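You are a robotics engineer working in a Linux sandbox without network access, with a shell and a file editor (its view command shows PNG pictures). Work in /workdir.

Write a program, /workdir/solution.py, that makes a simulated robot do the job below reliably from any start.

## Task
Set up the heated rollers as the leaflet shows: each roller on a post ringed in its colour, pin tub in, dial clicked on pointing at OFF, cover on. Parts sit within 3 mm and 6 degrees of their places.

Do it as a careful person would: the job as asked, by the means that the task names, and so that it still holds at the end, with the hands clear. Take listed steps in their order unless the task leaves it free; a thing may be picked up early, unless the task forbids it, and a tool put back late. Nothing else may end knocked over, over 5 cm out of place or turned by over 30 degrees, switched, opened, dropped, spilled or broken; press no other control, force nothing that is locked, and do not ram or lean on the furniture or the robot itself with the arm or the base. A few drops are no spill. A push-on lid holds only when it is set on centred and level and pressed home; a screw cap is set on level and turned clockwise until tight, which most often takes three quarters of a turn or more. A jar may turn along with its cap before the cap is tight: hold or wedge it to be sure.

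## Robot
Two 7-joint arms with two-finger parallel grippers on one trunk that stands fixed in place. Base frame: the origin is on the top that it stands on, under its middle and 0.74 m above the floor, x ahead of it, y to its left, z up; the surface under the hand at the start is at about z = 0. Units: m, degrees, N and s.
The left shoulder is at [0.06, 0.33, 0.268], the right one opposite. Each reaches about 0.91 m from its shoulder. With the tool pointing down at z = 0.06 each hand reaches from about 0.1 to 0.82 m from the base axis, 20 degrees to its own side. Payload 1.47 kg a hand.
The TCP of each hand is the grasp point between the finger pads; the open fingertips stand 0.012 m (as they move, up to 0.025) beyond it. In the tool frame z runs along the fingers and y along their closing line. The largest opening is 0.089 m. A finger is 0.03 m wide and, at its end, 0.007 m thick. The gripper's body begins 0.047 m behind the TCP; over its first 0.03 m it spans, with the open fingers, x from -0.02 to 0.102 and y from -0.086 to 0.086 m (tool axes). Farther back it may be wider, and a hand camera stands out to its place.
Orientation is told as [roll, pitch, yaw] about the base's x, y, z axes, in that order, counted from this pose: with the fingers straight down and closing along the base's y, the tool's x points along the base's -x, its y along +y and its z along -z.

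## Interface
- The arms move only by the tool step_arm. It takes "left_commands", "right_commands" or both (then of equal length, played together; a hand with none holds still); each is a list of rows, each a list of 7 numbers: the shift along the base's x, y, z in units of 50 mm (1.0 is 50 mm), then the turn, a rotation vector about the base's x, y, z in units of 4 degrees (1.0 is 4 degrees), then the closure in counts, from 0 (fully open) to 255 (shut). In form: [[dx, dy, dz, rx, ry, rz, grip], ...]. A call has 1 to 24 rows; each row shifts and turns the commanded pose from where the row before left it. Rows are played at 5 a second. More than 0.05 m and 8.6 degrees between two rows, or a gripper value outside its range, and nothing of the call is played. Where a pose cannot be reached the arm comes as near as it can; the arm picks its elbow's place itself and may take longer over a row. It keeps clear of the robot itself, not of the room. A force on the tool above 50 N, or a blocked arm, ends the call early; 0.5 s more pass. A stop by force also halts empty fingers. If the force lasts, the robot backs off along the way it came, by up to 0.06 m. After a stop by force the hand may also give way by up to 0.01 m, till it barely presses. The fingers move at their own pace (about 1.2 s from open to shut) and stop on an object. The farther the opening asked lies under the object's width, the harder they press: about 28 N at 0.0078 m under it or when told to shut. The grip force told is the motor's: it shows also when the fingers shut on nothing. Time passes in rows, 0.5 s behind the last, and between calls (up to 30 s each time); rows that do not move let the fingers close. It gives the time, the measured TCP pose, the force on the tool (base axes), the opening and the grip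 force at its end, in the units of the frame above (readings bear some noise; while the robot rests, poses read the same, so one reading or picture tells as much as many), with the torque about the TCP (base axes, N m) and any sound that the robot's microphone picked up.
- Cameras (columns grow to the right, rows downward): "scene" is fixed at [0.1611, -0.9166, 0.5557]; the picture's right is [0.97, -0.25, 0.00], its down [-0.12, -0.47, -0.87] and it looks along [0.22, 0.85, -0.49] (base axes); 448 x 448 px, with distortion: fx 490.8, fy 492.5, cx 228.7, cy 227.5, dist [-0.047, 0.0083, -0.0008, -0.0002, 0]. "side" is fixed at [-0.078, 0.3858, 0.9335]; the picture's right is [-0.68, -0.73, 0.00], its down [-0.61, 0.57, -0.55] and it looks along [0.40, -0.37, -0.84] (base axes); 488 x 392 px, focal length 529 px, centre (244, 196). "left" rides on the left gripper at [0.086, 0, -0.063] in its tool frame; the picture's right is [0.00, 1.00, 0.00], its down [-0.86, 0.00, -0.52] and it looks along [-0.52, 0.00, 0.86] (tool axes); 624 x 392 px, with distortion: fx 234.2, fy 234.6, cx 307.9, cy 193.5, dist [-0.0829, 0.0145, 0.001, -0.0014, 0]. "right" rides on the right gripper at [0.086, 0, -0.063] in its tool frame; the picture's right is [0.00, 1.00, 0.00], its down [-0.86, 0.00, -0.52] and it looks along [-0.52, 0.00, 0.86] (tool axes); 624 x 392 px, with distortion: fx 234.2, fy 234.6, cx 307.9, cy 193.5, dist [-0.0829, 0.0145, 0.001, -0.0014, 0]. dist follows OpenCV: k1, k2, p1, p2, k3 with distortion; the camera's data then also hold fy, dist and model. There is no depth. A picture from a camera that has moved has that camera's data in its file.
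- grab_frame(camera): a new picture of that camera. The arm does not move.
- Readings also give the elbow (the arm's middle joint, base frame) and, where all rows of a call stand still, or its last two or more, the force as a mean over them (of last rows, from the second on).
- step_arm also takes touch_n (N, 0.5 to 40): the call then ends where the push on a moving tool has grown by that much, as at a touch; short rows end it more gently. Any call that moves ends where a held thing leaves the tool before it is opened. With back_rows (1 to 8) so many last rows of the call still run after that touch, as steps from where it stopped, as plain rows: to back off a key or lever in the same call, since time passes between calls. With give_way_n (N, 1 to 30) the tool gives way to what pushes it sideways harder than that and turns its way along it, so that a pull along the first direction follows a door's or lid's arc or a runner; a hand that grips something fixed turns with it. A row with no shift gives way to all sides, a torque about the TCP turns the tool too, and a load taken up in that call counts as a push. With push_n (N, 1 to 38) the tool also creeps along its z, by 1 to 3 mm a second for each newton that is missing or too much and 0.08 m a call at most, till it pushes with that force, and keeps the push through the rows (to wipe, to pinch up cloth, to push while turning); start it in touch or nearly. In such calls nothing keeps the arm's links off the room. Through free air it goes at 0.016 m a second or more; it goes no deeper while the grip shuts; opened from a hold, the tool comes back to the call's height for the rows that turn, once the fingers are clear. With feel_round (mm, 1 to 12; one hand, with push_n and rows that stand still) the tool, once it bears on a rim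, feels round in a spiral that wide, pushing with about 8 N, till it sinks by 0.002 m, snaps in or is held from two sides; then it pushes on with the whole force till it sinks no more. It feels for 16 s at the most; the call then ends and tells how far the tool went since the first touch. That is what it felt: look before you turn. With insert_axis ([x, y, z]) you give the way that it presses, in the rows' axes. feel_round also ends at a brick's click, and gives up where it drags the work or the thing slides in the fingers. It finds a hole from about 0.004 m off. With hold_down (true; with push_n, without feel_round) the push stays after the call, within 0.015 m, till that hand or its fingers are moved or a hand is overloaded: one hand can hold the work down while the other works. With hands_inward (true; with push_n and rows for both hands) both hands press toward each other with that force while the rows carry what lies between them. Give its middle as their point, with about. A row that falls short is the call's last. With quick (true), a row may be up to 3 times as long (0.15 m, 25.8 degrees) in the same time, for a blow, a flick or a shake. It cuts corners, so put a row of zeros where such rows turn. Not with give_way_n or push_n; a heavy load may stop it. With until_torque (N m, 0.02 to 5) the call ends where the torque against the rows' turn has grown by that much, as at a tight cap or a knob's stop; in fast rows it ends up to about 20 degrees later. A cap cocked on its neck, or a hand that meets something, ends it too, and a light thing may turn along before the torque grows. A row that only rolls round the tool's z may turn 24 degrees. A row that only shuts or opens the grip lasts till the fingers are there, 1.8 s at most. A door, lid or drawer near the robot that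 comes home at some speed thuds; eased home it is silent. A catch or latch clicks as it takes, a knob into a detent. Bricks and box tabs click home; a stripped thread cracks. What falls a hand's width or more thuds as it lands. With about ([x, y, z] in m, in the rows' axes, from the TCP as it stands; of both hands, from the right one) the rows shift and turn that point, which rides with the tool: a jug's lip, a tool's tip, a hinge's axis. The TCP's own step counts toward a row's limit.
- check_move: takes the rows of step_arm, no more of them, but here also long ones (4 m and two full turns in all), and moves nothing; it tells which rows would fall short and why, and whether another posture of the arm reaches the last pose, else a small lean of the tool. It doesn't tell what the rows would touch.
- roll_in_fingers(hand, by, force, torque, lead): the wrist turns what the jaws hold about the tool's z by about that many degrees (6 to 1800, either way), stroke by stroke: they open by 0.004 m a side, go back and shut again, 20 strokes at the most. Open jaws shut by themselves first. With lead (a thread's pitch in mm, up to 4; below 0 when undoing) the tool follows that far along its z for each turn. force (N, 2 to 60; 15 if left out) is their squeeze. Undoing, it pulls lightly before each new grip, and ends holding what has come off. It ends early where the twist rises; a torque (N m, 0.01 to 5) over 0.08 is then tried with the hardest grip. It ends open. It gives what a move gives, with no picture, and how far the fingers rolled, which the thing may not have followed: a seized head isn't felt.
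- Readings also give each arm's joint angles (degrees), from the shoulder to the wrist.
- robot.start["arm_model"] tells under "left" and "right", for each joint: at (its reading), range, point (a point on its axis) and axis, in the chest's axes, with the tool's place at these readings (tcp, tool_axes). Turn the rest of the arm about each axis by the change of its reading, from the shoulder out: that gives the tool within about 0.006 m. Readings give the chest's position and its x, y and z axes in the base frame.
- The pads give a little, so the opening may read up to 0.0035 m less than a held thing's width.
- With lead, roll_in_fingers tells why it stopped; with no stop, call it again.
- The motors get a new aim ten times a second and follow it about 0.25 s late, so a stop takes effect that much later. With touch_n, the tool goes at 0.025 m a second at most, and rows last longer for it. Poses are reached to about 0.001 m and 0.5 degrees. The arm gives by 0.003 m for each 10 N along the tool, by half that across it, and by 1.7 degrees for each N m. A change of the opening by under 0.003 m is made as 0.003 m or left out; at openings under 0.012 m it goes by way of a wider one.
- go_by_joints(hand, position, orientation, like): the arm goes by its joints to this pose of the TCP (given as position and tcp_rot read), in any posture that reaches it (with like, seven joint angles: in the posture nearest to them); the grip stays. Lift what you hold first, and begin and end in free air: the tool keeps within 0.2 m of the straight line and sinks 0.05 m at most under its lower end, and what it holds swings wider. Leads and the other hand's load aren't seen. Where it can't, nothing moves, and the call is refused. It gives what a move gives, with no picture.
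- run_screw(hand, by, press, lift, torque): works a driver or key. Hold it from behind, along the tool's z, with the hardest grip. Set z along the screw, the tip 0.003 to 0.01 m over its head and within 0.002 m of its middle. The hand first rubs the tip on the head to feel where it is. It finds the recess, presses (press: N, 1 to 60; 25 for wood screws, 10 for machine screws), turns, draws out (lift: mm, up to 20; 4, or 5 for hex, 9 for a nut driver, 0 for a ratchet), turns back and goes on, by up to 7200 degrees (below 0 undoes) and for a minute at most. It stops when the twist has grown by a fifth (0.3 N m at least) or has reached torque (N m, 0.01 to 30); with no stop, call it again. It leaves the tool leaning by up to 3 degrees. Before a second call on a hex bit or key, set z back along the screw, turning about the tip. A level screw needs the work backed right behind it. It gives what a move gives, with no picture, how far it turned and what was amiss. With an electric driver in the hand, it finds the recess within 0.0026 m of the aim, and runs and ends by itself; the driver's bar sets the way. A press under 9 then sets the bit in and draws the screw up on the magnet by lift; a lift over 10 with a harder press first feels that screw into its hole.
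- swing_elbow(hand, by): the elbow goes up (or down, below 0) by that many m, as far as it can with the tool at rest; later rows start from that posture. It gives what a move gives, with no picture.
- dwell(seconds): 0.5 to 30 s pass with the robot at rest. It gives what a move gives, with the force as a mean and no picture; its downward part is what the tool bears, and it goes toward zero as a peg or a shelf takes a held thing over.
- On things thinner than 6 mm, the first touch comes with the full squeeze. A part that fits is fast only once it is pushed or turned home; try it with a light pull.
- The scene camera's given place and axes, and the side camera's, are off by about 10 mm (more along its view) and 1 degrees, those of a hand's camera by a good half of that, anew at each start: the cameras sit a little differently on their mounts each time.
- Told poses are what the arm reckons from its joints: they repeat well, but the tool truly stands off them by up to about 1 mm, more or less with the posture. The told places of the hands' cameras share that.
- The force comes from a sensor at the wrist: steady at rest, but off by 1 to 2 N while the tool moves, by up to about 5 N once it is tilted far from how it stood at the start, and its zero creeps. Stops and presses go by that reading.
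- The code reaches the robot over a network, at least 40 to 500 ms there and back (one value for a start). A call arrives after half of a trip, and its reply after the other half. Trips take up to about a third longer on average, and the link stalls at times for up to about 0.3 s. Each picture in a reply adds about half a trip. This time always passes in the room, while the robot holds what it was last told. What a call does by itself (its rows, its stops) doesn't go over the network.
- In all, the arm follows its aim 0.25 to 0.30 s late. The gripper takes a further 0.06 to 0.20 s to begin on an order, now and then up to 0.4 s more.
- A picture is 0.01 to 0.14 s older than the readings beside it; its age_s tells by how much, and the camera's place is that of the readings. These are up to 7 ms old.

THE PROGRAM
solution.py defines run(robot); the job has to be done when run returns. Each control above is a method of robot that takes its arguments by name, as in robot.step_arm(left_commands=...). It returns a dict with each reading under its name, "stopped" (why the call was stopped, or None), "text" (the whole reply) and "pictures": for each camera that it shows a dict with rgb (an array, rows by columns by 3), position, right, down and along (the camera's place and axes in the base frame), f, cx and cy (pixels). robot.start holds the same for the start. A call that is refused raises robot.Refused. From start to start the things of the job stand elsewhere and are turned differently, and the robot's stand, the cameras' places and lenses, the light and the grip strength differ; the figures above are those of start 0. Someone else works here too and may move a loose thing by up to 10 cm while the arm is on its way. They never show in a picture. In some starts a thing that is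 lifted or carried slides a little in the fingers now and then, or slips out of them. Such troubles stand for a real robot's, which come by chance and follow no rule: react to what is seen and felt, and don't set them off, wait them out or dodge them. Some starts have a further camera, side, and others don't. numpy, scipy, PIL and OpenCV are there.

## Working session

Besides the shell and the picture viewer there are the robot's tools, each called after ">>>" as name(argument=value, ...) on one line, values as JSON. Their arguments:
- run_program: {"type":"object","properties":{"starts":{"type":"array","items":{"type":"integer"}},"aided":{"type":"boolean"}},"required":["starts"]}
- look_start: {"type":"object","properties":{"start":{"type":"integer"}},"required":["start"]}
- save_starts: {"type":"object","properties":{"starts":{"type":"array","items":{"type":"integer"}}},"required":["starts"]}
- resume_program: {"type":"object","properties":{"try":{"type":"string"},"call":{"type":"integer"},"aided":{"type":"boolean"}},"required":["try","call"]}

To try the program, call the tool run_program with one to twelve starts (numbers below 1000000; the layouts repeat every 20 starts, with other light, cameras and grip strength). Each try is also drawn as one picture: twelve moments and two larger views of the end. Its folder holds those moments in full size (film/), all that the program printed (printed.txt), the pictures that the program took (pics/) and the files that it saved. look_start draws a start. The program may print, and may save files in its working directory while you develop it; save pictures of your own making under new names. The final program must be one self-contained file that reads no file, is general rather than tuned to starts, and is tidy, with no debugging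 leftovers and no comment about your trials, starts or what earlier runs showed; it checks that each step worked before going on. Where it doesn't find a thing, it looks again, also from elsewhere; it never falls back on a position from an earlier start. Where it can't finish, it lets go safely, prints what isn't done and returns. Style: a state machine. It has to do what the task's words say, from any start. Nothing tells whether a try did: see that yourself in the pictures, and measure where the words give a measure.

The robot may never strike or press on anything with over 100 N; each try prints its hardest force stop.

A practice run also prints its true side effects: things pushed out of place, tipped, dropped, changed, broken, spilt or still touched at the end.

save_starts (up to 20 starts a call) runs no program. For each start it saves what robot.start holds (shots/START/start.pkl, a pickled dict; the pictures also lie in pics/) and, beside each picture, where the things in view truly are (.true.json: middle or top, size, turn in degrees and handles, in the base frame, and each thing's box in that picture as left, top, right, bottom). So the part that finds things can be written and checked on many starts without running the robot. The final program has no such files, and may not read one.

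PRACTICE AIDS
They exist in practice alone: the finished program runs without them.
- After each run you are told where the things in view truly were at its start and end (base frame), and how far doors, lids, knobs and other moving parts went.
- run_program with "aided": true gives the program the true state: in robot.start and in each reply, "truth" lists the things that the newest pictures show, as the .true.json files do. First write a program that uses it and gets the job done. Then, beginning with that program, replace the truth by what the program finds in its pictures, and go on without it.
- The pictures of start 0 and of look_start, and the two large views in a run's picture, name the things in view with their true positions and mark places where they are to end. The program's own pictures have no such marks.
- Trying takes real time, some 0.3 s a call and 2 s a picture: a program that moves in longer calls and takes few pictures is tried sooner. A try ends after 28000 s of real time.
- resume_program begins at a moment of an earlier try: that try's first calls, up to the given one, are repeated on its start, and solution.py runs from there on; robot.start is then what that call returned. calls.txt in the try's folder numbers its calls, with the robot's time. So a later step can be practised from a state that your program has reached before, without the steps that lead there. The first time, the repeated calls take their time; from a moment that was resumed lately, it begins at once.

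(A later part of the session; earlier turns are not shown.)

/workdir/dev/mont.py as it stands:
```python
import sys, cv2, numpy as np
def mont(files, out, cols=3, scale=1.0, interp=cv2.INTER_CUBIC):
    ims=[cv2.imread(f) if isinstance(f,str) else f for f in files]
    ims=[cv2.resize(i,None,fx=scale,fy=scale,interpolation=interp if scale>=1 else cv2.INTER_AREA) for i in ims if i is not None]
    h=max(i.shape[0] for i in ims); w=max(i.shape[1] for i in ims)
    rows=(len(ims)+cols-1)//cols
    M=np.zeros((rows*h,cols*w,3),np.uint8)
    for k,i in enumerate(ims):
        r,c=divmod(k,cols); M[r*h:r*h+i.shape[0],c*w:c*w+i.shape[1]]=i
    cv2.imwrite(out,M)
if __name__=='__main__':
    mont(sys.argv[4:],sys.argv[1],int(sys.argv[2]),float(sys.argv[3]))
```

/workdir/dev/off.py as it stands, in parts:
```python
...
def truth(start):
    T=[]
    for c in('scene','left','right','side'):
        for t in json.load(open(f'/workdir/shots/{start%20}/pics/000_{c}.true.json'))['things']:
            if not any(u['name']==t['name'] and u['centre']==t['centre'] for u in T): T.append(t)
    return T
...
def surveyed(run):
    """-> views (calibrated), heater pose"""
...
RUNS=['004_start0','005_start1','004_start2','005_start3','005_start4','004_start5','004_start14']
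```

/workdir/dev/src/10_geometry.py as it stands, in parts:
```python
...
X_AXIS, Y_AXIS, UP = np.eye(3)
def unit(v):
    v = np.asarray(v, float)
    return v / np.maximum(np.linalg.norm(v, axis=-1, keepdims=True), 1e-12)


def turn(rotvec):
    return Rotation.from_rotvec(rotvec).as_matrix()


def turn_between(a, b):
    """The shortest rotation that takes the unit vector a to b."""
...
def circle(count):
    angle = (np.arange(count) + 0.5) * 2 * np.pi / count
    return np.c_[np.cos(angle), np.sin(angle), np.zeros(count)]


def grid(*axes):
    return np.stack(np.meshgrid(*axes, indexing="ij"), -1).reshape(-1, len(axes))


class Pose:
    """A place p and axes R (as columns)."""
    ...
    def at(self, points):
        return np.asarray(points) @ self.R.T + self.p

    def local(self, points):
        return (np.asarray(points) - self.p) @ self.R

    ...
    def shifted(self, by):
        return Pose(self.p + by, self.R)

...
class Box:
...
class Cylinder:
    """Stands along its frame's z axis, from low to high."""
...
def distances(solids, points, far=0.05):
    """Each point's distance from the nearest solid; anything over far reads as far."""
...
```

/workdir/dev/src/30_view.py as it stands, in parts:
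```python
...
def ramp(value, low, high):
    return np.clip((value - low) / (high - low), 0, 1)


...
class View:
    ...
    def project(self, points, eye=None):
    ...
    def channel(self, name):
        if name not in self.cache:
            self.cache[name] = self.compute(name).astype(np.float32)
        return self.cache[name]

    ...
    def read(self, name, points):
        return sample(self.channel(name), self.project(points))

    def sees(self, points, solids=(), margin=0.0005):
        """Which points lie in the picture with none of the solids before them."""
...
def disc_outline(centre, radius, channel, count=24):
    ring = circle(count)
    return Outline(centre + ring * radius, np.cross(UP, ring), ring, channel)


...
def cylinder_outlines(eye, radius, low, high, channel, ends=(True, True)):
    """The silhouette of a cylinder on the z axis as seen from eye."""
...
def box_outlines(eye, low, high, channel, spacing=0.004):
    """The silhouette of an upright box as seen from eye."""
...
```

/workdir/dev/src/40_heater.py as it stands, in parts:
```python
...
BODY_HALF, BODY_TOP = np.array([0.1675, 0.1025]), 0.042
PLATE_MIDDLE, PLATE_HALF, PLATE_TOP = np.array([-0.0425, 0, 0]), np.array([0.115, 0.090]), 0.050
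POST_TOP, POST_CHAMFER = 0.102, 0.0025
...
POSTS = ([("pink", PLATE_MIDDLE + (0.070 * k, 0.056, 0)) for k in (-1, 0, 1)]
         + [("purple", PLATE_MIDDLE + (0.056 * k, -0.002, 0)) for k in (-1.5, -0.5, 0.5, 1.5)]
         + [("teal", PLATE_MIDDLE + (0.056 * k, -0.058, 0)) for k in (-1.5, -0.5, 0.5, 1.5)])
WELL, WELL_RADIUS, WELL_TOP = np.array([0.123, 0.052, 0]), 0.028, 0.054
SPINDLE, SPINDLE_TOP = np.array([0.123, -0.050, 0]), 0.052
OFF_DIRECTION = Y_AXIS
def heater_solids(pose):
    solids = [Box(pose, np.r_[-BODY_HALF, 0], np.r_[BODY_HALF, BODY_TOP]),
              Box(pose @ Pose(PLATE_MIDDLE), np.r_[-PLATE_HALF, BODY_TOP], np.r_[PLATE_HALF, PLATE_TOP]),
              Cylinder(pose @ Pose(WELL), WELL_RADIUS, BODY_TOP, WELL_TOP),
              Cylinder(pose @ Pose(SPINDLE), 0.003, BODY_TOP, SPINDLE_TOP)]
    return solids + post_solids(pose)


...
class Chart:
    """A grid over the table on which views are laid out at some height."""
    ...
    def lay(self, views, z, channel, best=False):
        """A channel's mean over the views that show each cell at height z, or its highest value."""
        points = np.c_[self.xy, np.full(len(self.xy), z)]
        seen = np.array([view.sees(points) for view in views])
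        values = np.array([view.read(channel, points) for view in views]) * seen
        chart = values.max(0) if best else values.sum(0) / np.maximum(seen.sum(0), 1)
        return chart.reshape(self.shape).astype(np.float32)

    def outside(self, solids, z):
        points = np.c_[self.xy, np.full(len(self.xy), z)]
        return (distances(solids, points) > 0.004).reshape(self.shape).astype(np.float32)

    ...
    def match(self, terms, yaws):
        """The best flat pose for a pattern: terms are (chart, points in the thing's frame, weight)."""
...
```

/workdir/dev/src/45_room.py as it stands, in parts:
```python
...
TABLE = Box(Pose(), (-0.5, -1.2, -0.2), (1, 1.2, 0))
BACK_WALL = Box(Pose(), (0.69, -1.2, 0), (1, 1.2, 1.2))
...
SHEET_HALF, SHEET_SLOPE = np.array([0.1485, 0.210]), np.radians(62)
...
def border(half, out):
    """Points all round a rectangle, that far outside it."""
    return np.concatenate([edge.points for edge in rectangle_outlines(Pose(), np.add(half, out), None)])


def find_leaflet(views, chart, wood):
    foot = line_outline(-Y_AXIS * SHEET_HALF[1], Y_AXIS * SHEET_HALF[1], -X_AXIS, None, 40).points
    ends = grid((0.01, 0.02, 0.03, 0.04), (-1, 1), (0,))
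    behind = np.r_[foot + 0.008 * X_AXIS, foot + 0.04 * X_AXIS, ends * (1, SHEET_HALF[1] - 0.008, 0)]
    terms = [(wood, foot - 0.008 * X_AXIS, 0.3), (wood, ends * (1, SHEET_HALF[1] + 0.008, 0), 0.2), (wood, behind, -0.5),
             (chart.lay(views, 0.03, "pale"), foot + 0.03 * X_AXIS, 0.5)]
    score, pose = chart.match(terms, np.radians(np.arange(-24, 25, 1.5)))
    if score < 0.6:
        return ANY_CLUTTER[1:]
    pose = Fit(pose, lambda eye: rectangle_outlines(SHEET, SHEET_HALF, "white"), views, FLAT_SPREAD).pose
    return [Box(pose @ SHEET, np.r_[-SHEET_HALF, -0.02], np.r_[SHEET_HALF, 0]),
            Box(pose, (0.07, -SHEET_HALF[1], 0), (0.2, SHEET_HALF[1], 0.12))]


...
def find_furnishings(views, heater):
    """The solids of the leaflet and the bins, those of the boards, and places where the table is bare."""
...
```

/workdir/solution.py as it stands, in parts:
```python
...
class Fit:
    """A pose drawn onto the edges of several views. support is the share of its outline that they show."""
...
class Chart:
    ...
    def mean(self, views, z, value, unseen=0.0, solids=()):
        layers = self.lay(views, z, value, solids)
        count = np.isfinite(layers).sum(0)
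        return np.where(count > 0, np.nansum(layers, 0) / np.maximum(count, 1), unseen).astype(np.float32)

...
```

View /workdir/view/a.png

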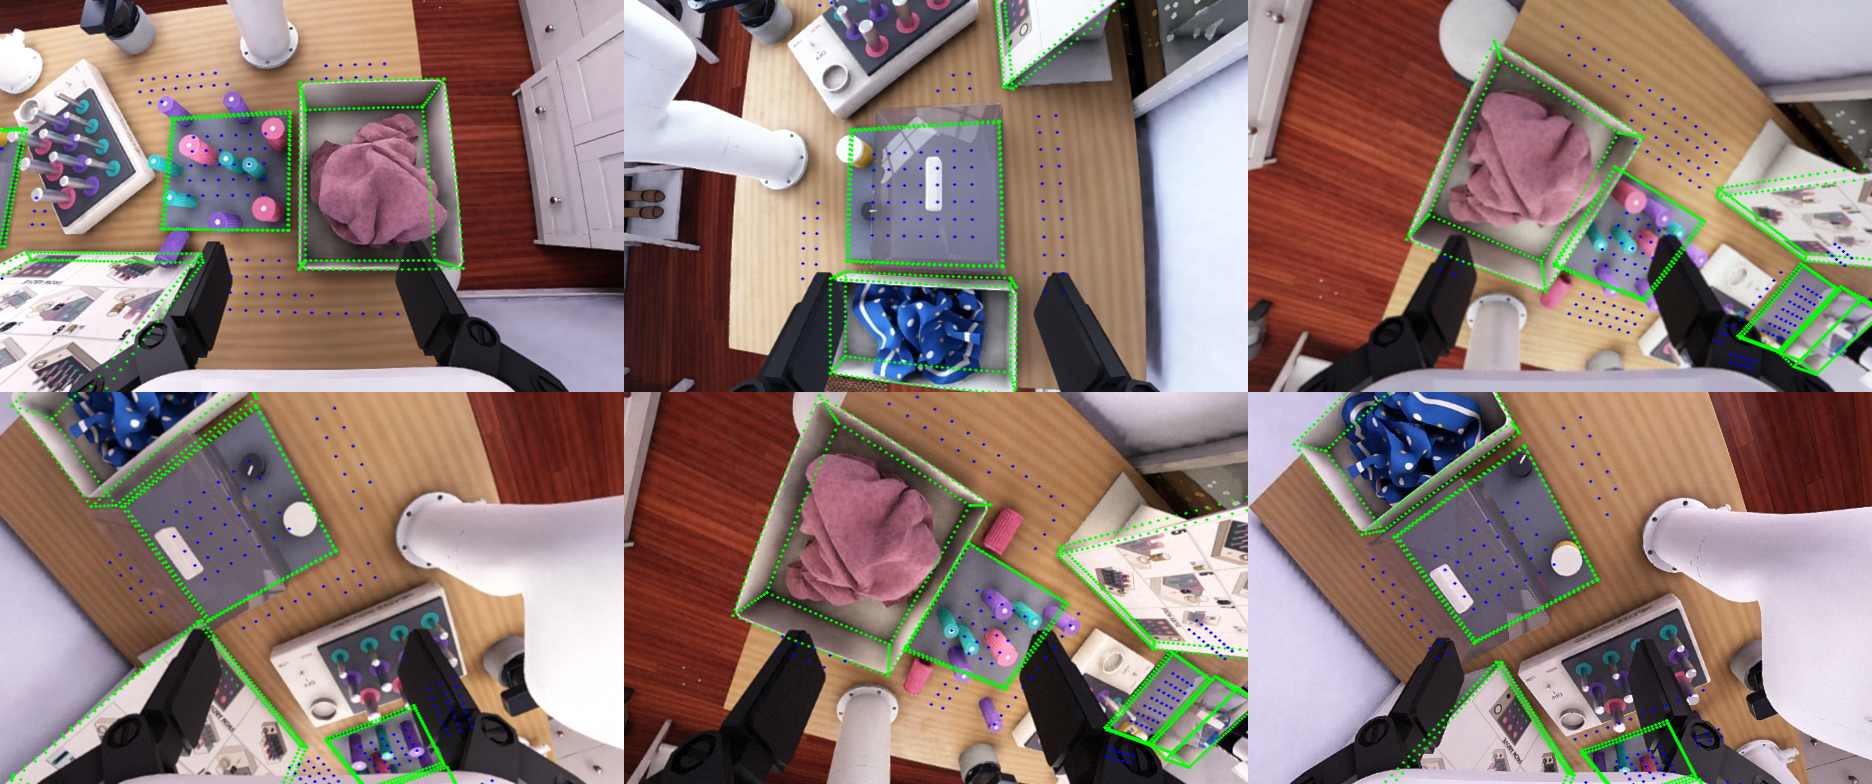

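```bash
cd /workdir/dev; python3 - <<'EOF'
s=open('src/45_room.py').read()
s=s.replace('''    terms = [(wood, foot - 0.008 * X_AXIS, 0.3), (wood, ends * (1, SHEET_HALF[1] + 0.008, 0), 0.2), (wood, behind, -0.5),
             (chart.lay(views, 0.03, "pale"), foot + 0.03 * X_AXIS, 0.5)]
''','''    paper = chart.lay(views, 0.03, "pale") * chart.outside([BACK_WALL], 0.03)
    terms = [(wood, foot - 0.008 * X_AXIS, 0.3), (wood, ends * (1, SHEET_HALF[1] + 0.008, 0), 0.2),
             (wood, behind, -0.5), (paper, np.r_[foot + 0.03 * X_AXIS, foot + 0.07 * X_AXIS], 0.5)]
''')
open('src/45_room.py','w').write(s)
EOF
cat > src/50_parts.py <<'EOF'
# ---------------------------------------------------------------- the parts

# A part's frame lies in the middle of its underside, with z toward its top and x toward its mark, if it has one.
RING = circle(8)


class Kind:
    """A round part: its size, the colour channel that shows it, and where it belongs on the heater."""

    rolls = range(24)

    def __init__(self, name, radius, height, channel, seats):
        self.name, self.radius, self.height, self.channel, self.seats = name, radius, height, channel, seats
        self.width = 2 * radius
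        levels = np.linspace(0.004, height - 0.004, 5)
        self.core = np.concatenate([RING[k % 2::2] * radius * 0.6 + UP * z for k, z in enumerate(levels)])

    def solids(self, pose):
        return [Cylinder(pose, self.radius, 0, self.height)]

    def outlines(self, eye):
        return cylinder_outlines(eye, self.radius, 0, self.height, self.channel)

    def doubt(self, view, points):
        """How far what the view shows at these points is neither for nor against this part being there."""
        return np.maximum(0, view.read("roller", points) - view.read(self.channel, points)) * 0.85

    def flipped(self, pose):
        return pose @ Pose(UP * self.height, turn(X_AXIS * np.pi))

    def end_patches(self, view, pose, solids, inner, outer):
        """For each end that the view shows well: 1 for the top or -1 for the underside, a weight, and
        the points of two circles on it."""
        eye = view.eye().p
        for sign, z in ((1, self.height), (-1, 0)):
            middle = pose.at(UP * z)
            facing = sign * pose.axis @ unit(eye - middle)
            pixels_per_mm = facing * view.focal[0] * 0.001 / np.linalg.norm(eye - middle)
            circles = pose.at([circle(24) * inner + UP * z, circle(24) * outer + UP * z])
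            if pixels_per_mm > 0.25 and view.sees(circles.reshape(-1, 3), solids).mean() > 0.9:
                yield sign, pixels_per_mm, circles

    def find_mark(self, pose, views, solids):
        """The pose turned about its axis so that x points at the part's mark; None if no mark is seen."""
        return pose


class Roller(Kind):
    DOT_RADIUS = 0.004

    def __init__(self, colour, radius):
        seats = [Pose(place + UP * PLATE_TOP) for other, place in POSTS if other == colour]
        super().__init__(colour + " roller", radius, 0.068, colour, seats)
        self.mouth = POST_TOP - PLATE_TOP

    def outlines(self, eye):
        dot = [disc_outline(UP * self.height, self.DOT_RADIUS, "white", 8)] if eye[2] > self.height + 0.04 else []
        return super().outlines(eye) + dot

    def top_evidence(self, pose, views, solids):
        """Above 0 if the closed end, with its white dot, is where the pose has the top."""
        evidence = 0
        for view in views:
            for sign, weight, circles in self.end_patches(view, pose, solids, 0.0015, 0.008):
                dot, rest = np.median(view.read("white", circles), axis=1)
                evidence += sign * weight * np.clip((dot - rest - 0.12) / 0.12, -1, 1)
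        return evidence


class Tub(Kind):
    BODY_RADIUS, LID_LOW, LABEL_HEIGHT = 0.023, 0.042, 0.033

    def __init__(self):
        super().__init__("pin tub", 0.024, 0.050, "yellow", [Pose(WELL + UP * BODY_TOP, turn(-UP * np.pi / 2))])
        self.mouth = WELL_TOP - BODY_TOP

    def outlines(self, eye):
        return (cylinder_outlines(eye, self.BODY_RADIUS, 0, self.LID_LOW, "yellow", (True, False))
                + cylinder_outlines(eye, self.radius, self.LID_LOW, self.height, "white"))

    def doubt(self, view, points):
        return view.read("pale", points) * 0.95

    def top_evidence(self, pose, views, solids):
        """Above 0 if the white lid is where the pose has the top."""
        evidence = 0
        for view in views:
            outward = unit(pose.local(view.eye().p) * (1, 1, 0)) * self.BODY_RADIUS
            bands = pose.at([outward + UP * 0.004, outward + UP * (self.height - 0.004)])
            if view.sees(bands, solids).all():
                evidence += 0.5 * (view.read("yellow", bands) @ (1, -1))
            for sign, weight, circles in self.end_patches(view, pose, solids, 0.005, 0.015):
                evidence += sign * weight * (1 - 2 * view.read("yellow", circles).mean())
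        return evidence


class Dial(Kind):
    rolls = [0]

    def __init__(self):
        pointing = turn_between(X_AXIS, OFF_DIRECTION)
        super().__init__("dial", 0.0168, 0.018, "black", [Pose(SPINDLE + UP * BODY_TOP, pointing)])
        self.mouth = SPINDLE_TOP - BODY_TOP

    def outlines(self, eye):
        return cylinder_outlines(eye, self.radius, 0, self.height - 0.0005, "dark")

    def top_evidence(self, pose, views, solids):
        """Above 0 if the white pointer is on the end where the pose has the top."""
        evidence = 0
        for view in views:
            for sign, weight, circles in self.end_patches(view, pose, solids, 0.008, 0.012):
                white = view.read("white", circles).mean(0)
                evidence += sign * weight * np.clip((white.max() - np.median(white) - 0.08) / 0.08, -1, 1)
        return evidence

    def find_mark(self, pose, views, solids):
        rays = circle(180)
        points = pose.at(rays[:, None] * np.linspace(0.007, 0.014, 6)[:, None] + UP * self.height)
        total, count = np.zeros((2, len(rays)))
        for view in views:
            if pose.axis @ unit(view.eye().p - pose.p) > 0.3:
                seen = view.sees(points.reshape(-1, 3), solids).reshape(points.shape[:2])
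                weight = seen / np.linalg.norm(view.eye().p - pose.p) ** 2
                total += (view.read("white", points) * weight).sum(1)
                count += weight.sum(1)
        if not count.any():
            return None
        white = np.where(count > 0, total / np.maximum(count, 1e-9) - np.median((total / count.clip(1e-9))[count > 0]), 0)
        if white.max() < 0.12:
            return None
        pointer = (np.maximum(0, white - 0.4 * white.max()) * (rays @ rays[white.argmax()] > 0.9)) @ rays
        return pose @ Pose(R=turn(UP * np.arctan2(pointer[1], pointer[0])))


class Cover(Kind):
    rolls = [0, 12]
    HALF, ROOF = np.array([0.120, 0.095]), 0.085
    HANDLE_LOW, HANDLE_HIGH = np.array([-0.0345, -0.0087, 0.085]), np.array([0.0345, 0.0087, 0.1125])

    def __init__(self):
        super().__init__("cover", 0.009, 0.113, "pale", [Pose(PLATE_MIDDLE + UP * BODY_TOP)])
        self.mouth = PLATE_TOP - BODY_TOP
        self.core = grid(np.linspace(-0.028, 0.028, 7), (-0.003, 0.003), (0.093, 0.106))

    def solids(self, pose):
        return [Box(pose, np.r_[-self.HALF, 0], np.r_[self.HALF, self.ROOF]),
                Box(pose, self.HANDLE_LOW, self.HANDLE_HIGH)]

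    def outlines(self, eye):
        return box_outlines(eye, self.HANDLE_LOW, self.HANDLE_HIGH, "white")

    def doubt(self, view, points):
        return np.zeros(points.shape[:-1])

    def top_evidence(self, pose, views, solids):
        return 9.0


ROLLERS = [Roller("pink", 0.019), Roller("purple", 0.016), Roller("teal", 0.0125)]
TUB, DIAL, COVER = Tub(), Dial(), Cover()
KINDS = ROLLERS + [TUB, DIAL, COVER]


def presence(kind, points, views, solids):
    """How far the views agree that the points lie within such a part, and how many views tell."""
    votes, voices = np.zeros((2, len(points)))
    for view in views:
        seen = view.sees(points, solids)
        votes += seen * view.read(kind.channel, points)
        voices += seen * (1 - kind.doubt(view, points))
    return votes / np.maximum(voices, 0.5), voices


def fit_part(kind, pose, views, solids, shift=0.006, lean=0.2, reaches=(6, 4, 2.5, 2)):
    return Fit(pose, kind.outlines, views, [shift] * 3 + [lean] * 3, solids, reaches)


def propose_round(kind, views, solids, blocked):
    """Yields likely poses of a round part, from the space that the views agree to be filled by its colour.
    The caller may add solids to blocked meanwhile."""
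    cell = 0.006
    low = np.array([0.03, -0.72, 0.003])
    shape = (114, 240, 24)
    points = grid(*[np.arange(n) for n in shape]) * cell + low
    index = np.arange(len(points))
    for few in (views[::4], views[::2]):
        share, voices = presence(kind, points[index], few, ())
        index = index[(share > 0.05) | (voices < 2)]
    index = index[distances(solids, points[index]) > 0]
    share, voices = presence(kind, points[index], views, solids)
    filled = np.zeros(len(points))
    filled[index] = np.minimum(share, 1) * ramp(share * voices, 0.7, 1.5)
    index = index[filled[index] > 0.6]

    tilts = [np.eye(3)] + [turn(axis * np.radians(tilt)) for tilt in (20, 40, 60, 75, 90) for axis in circle(tilt // 4 + 2)]
    middle = UP * kind.height / 2
    offsets = np.round((kind.core - middle) @ np.transpose(tilts, (0, 2, 1)) / cell).astype(int)
    cells = np.stack(np.unravel_index(index, shape), 1)[:, None, None] + offsets
    scores = filled[np.ravel_multi_index(cells.T, shape, mode="clip")].T.mean(2)
    axis_z = np.array(tilts)[:, 2, 2]
    lowest = points[index, 2:] - axis_z * kind.height / 2 - np.sqrt(1 - axis_z ** 2) * kind.radius
    scores -= 2 * np.clip(lowest, 0, 0.06) + 0.03 * (axis_z < 1) + (lowest < -0.005)
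    best = scores.max(1, initial=0)
    for _ in range(len(kind.seats) + 8):
        best[distances(blocked, points[index]) < 0.6 * min(kind.radius, kind.height / 2)] = 0
        if best.max(initial=0) < 0.55:
            return
        i = best.argmax()
        best[np.linalg.norm(points[index] - points[index[i]], axis=1) < 0.012] = 0
        yield Pose(points[index[i]], tilts[scores[i].argmax()]) @ Pose(-middle)


def propose_cover(views, solids):
    """Yields likely poses of the cover, from its white handle."""
    chart = Chart(0.004)
    handle = grid(np.linspace(-0.028, 0.028, 8), (-0.003, 0.003), [0])
    for lift in (0.006, 0.045, 0.025, 0.065):
        z = lift + 0.104
        white = chart.lay(views, z, "white") * chart.outside(solids, z)
        terms = [(white, handle, 1), (white, border(COVER.HANDLE_HIGH[:2], 0.016), -1)]
        score, pose = chart.match(terms, np.radians(np.arange(0, 180, 5)))
        if score > 0.15:
            yield pose.shifted(UP * lift)


def find_parts(kind, count, views, solids, others):
    """Up to count poses of such parts. solids may hide them; others are the solids of the parts already known."""
    found, blocked = [], list(others)
    proposals = propose_cover(views, solids) if kind is COVER else propose_round(kind, views, solids, blocked)
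    for pose in proposals:
        fit = fit_part(kind, pose, views, solids + blocked)
        if kind.top_evidence(fit.pose, views, solids + blocked) < 0:
            fit.pose = kind.flipped(fit.pose)
        fit = fit_part(kind, fit.pose, views, solids + blocked, reaches=(4, 2.5, 2))
        core = fit.pose.at(kind.core)
        share = presence(kind, core, views, solids)[0].mean()
        log(kind.name, fit.pose.at(UP*kind.height/2), '%.0f sup %.2f share %.2f' % (fit.pose.tilt, fit.support, share), (fit.hits >= 8).sum(), 'ev %.1f' % kind.top_evidence(fit.pose, views, solids + blocked))
        if (fit.support > 0.5 and (fit.hits >= 8).sum() >= 2 and share > 0.7
                and distances(blocked + [TABLE], core).min() > 0):
            found.append(fit.pose)
            blocked += kind.solids(fit.pose)
            if len(found) == count:
                break
    return found


EOF
echo 'def log(*a): print(*a)' >> off.py
cat > t9.py <<'EOF'
from off import *
NAMES={'pink roller':'pink hair roller','purple roller':'purple hair roller','teal roller':'teal hair roller','pin tub':'pin tub','dial':'heat dial','cover':'roller cover'}
import builtins
verbose='-v' in sys.argv
if not verbose:
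    def log(*a): pass
for run in [RUNS[int(a)] for a in sys.argv[1:] if a!='-v'] or RUNS:
    V,H=surveyed(run); T=truth(int(run.split('start')[1]))
    tall,boards,spots=find_furnishings(V,H)
    solids=tall+heater_solids(H); others=[]; out=[]
    for k in KINDS:
        t=time.time(); P=find_parts(k,len(k.seats),V,solids,others); dt=time.time()-t
        tt=[x for x in T if x['name']==NAMES[k.name]]; es=[]
        for p in P:
            others+=k.solids(p); c=p.at(UP*k.height/2)
            x=min(tt,key=lambda x:np.linalg.norm(c-x['centre'])); es.append('%.1f/%.0f%s'%(np.linalg.norm(c-x['centre'])*1000,p.tilt-x['tilt'],'(ev%.1f)'%k.top_evidence(p,V,solids) if x['tilt']>45 else ''))
            if k in(DIAL,COVER):
                m=k.find_mark(p,V,solids); es.append('yaw%.1f'%((np.degrees(np.arctan2(m.R[1,0],m.R[0,0]))-x['yaw']-(90 if k is DIAL else 0)+90)%180-90) if m else 'nomark')
        out.append('%s %d/%d %s %.0fs'%(k.name[:4],len(P),len(k.seats),' '.join(es),dt))
    print(run,' | '.join(out))
EOF
python3 t9.py 0 -v
```

```text
pink roller [0.4217 0.3504 0.0415] 1 sup 0.92 share 0.99 10 ev 2.8
pink roller [0.291  0.3615 0.0417] 0 sup 0.93 share 0.99 11 ev 3.3
pink roller [0.3144 0.2166 0.0414] 0 sup 0.91 share 0.97 17 ev 5.8
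purple roller [0.2336 0.1617 0.0421] 1 sup 0.96 share 0.98 16 ev 6.4
purple roller [0.2346 0.2877 0.0417] 0 sup 0.95 share 0.96 14 ev 3.1
purple roller [0.443  0.2764 0.0417] 1 sup 0.85 share 0.96 12 ev 2.9
purple roller [0.4871 0.1728 0.0339] 50 sup 0.87 share 0.99 15 ev 0.3
teal roller [0.4034 0.1893 0.0415] 0 sup 0.96 share 0.97 18 ev 4.7
teal roller [0.3404 0.1526 0.0411] 0 sup 0.97 share 0.97 16 ev 6.8
teal roller [0.351  0.3245 0.0409] 1 sup 0.79 share 0.97 10 ev 2.9
teal roller [0.3401 0.2845 0.0417] 0 sup 0.82 share 0.95 12 ev 4.1
dial [0.3866 0.3465 0.0131] 160 sup 0.10 share 0.97 0 ev 1.3
dial [0.3261 0.391  0.0049] 169 sup 0.22 share 0.96 2 ev 0.7
dial [0.3884 0.3634 0.0163] 170 sup 0.13 share 0.96 0 ev 1.1
dial [0.3267 0.3631 0.0089] 165 sup 0.11 share 0.98 0 ev 1.6
dial [0.3211 0.3767 0.0086] 59 sup 0.11 share 0.98 0 ev -0.6
dial [ 0.2705 -0.4358  0.0149] 118 sup 0.70 share 0.90 13 ev 0.4
cover [ 0.3969 -0.6929  0.0707] 2 sup 0.29 share 0.88 1 ev 9.0
cover [ 0.3837 -0.6756  0.1   ] 3 sup 0.30 share 0.79 1 ev 9.0
cover [ 0.3936 -0.6856  0.0826] 4 sup 0.31 share 0.86 1 ev 9.0
cover [-0.0074 -0.2681  0.1207] 4 sup 0.03 share 0.71 0 ev 9.0
004_start0 pink 3/3 0.7/1 0.6/0 0.9/0 7s | purp 4/4 0.9/1 1.0/0 0.5/1 1.4/2(ev0.3) 7s | teal 4/4 0.7/0 1.1/0 1.2/1 0.6/0 7s | pin  0/1  5s | dial 1/1 2.1/118 nomark 15s | cove 0/1  3s
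```

```bash
cd /workdir/dev; cat > t10.py <<'EOF'
from off import *
ims=[]
for run,i in(('004_start0',7),('005_start4',8),('005_start1',7),('004_start5',6)):
    V,H=surveyed(run); v=V[i]; T=truth(int(run.split('start')[1])); d=[t for t in T if t['name']=='heat dial'][0]['centre']
    u=v.project(np.array(d)+[0.04,0.05,0]).astype(int); u=np.clip(u,[120,100],[504,292]); sl=np.s_[u[1]-100:u[1]+100,u[0]-120:u[0]+120]
    ims.append(v.rgb[...,::-1][sl])
    ims.append((np.dstack([v.channel('black'),v.channel('yellow'),v.channel('pale')]).clip(0,1)*255).astype(np.uint8)[sl])
    t=[t for t in T if t['name']=='pin tub'][0]['centre']; c=[t for t in T if t['name']=='roller cover'][0]['centre']
    for w in V[:10:2]: print(run,'tub',w.read('hsv',np.array(t)+[0,0,0.025]).round(2),'dial',w.read('hsv',np.array(d)+[-0.004,0.004,0.009]).round(2),'handle',w.read('hsv',np.r_[c[:2],0.11]).round(2))
mont(ims,'../view/a.png',4,1.8)
EOF
python3 t10.py
```

```text
004_start0 tub [98.18  0.03  0.93] dial [233.21   0.21   0.24] handle [94.19  0.01  0.85]
004_start0 tub [70.83  0.04  1.02] dial [234.17   0.21   0.29] handle [237.2    0.11   0.62]
004_start0 tub [214.6    0.08   0.19] dial [229.01   0.08   0.19] handle [229.34   0.17   0.62]
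004_start0 tub [107.53   0.02   0.93] dial [231.5    0.23   0.2 ] handle [91.65  0.    0.87]
004_start0 tub [95.09  0.04  1.01] dial [233.51   0.19   0.32] handle [95.75  0.02  0.95]
005_start4 tub [147.51   0.03   0.91] dial [233.24   0.11   0.33] handle [153.77   0.02   0.86]
005_start4 tub [141.9    0.03   0.9 ] dial [231.38   0.12   0.3 ] handle [114.87   0.02   0.86]
005_start4 tub [145.44   0.08   1.05] dial [239.74   0.16   0.31] handle [250.51   0.1    0.59]
005_start4 tub [157.6    0.05   0.97] dial [229.     0.1    0.45] handle [158.01   0.02   0.89]
005_start4 tub [139.12   0.03   0.89] dial [247.44   0.16   0.22] handle [136.98   0.01   0.85]
005_start1 tub [128.15   0.01   0.9 ] dial [233.4    0.12   0.32] handle [169.08   0.02   0.91]
005_start1 tub [155.15   0.02   0.95] dial [233.27   0.14   0.36] handle [193.87   0.07   0.22]
005_start1 tub [165.89   0.02   0.92] dial [233.33   0.13   0.35] handle [193.71   0.02   0.94]
005_start1 tub [94.57  0.02  0.83] dial [225.05   0.14   0.27] handle [68.61  0.01  0.85]
005_start1 tub [48.04  0.03  0.77] dial [226.94   0.15   0.23] handle [56.49  0.02  0.86]
004_start5 tub [154.14   0.04   0.89] dial [216.49   0.05   0.58] handle [163.05   0.04   0.89]
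004_start5 tub [145.07   0.03   0.81] dial [40.55  0.35  0.74] handle [310.95   0.05   0.43]
004_start5 tub [152.19   0.04   0.84] dial [6.05 0.16 0.05] handle [228.67   0.07   0.56]
004_start5 tub [90.44  0.04  0.81] dial [33.76  0.1   0.15] handle [144.81   0.03   0.84]
004_start5 tub [82.07  0.04  0.73] dial [180.36   0.04   0.67] handle [75.42  0.03  0.72]
```

View /workdir/view/a.png

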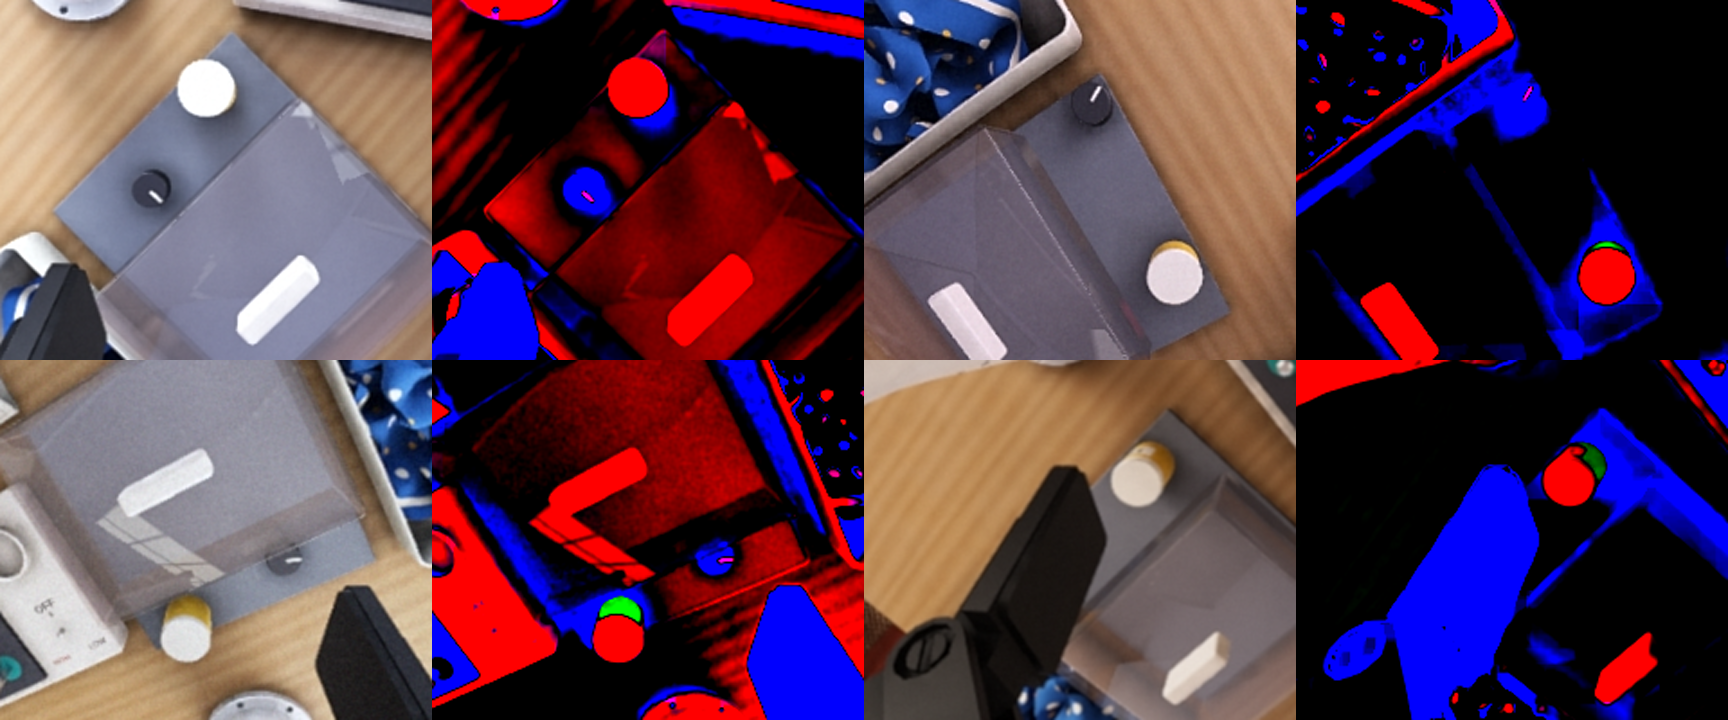

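```bash
cd /workdir/dev; cat > t10.py <<'EOF'
from off import *
for run in RUNS:
    V,H=surveyed(run); T=truth(int(run.split('start')[1])); t=np.array([t for t in T if t['name']=='pin tub'][0]['centre'])
    Y=[];W=[]
    for v in V:
        o=v.eye().p-t
        if np.hypot(*o[:2])/o[2]>0.4:
            p=t+unit(o*[1,1,0])*0.023-UP*0.015
            if v.sees(p[None],heater_solids(H))[0]: Y.append(v.read('hsv',p))
        w=v.channel('hsv')[v.channel('wood')>0.5]; W.append(w[::50])
    W=np.concatenate(W)
    print(run,'yellow',np.percentile(Y,[15,50,85],axis=0).T.round(2).tolist(),'wood',np.percentile(W,[2,50,98,99.8],axis=0).T[:2].round(2).tolist())
EOF
python3 t10.py
```

```text
004_start0 yellow [[42.81, 44.29, 46.16], [0.7, 0.76, 0.77], [0.57, 0.67, 0.73]] wood [[21.96, 31.13, 37.56, 39.19], [0.27, 0.4, 0.5, 0.54]]
005_start1 yellow [[37.95, 38.58, 39.83], [0.73, 0.81, 0.82], [0.32, 0.35, 0.42]] wood [[24.1, 33.57, 38.32, 40.43], [0.28, 0.44, 0.55, 0.78]]
004_start2 yellow [[42.15, 44.38, 46.75], [0.76, 0.79, 0.82], [0.62, 0.72, 0.84]] wood [[21.72, 33.51, 40.82, 41.84], [0.29, 0.43, 0.53, 0.58]]
005_start3 yellow [[40.65, 41.85, 44.5], [0.67, 0.71, 0.75], [0.55, 0.65, 0.69]] wood [[25.18, 33.91, 40.76, 41.85], [0.29, 0.42, 0.53, 0.6]]
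005_start4 yellow [[41.55, 41.9, 42.52], [0.65, 0.7, 0.77], [0.51, 0.6, 0.63]] wood [[22.74, 32.43, 37.61, 39.99], [0.28, 0.44, 0.54, 0.6]]
004_start5 yellow [[38.27, 38.99, 39.26], [0.83, 0.86, 0.88], [0.39, 0.47, 0.54]] wood [[21.42, 32.77, 40.87, 41.86], [0.28, 0.48, 0.61, 0.78]]
004_start14 yellow [[42.11, 42.61, 43.45], [0.61, 0.72, 0.77], [0.5, 0.56, 0.65]] wood [[25.3, 34.98, 40.99, 41.87], [0.29, 0.43, 0.53, 0.6]]
```

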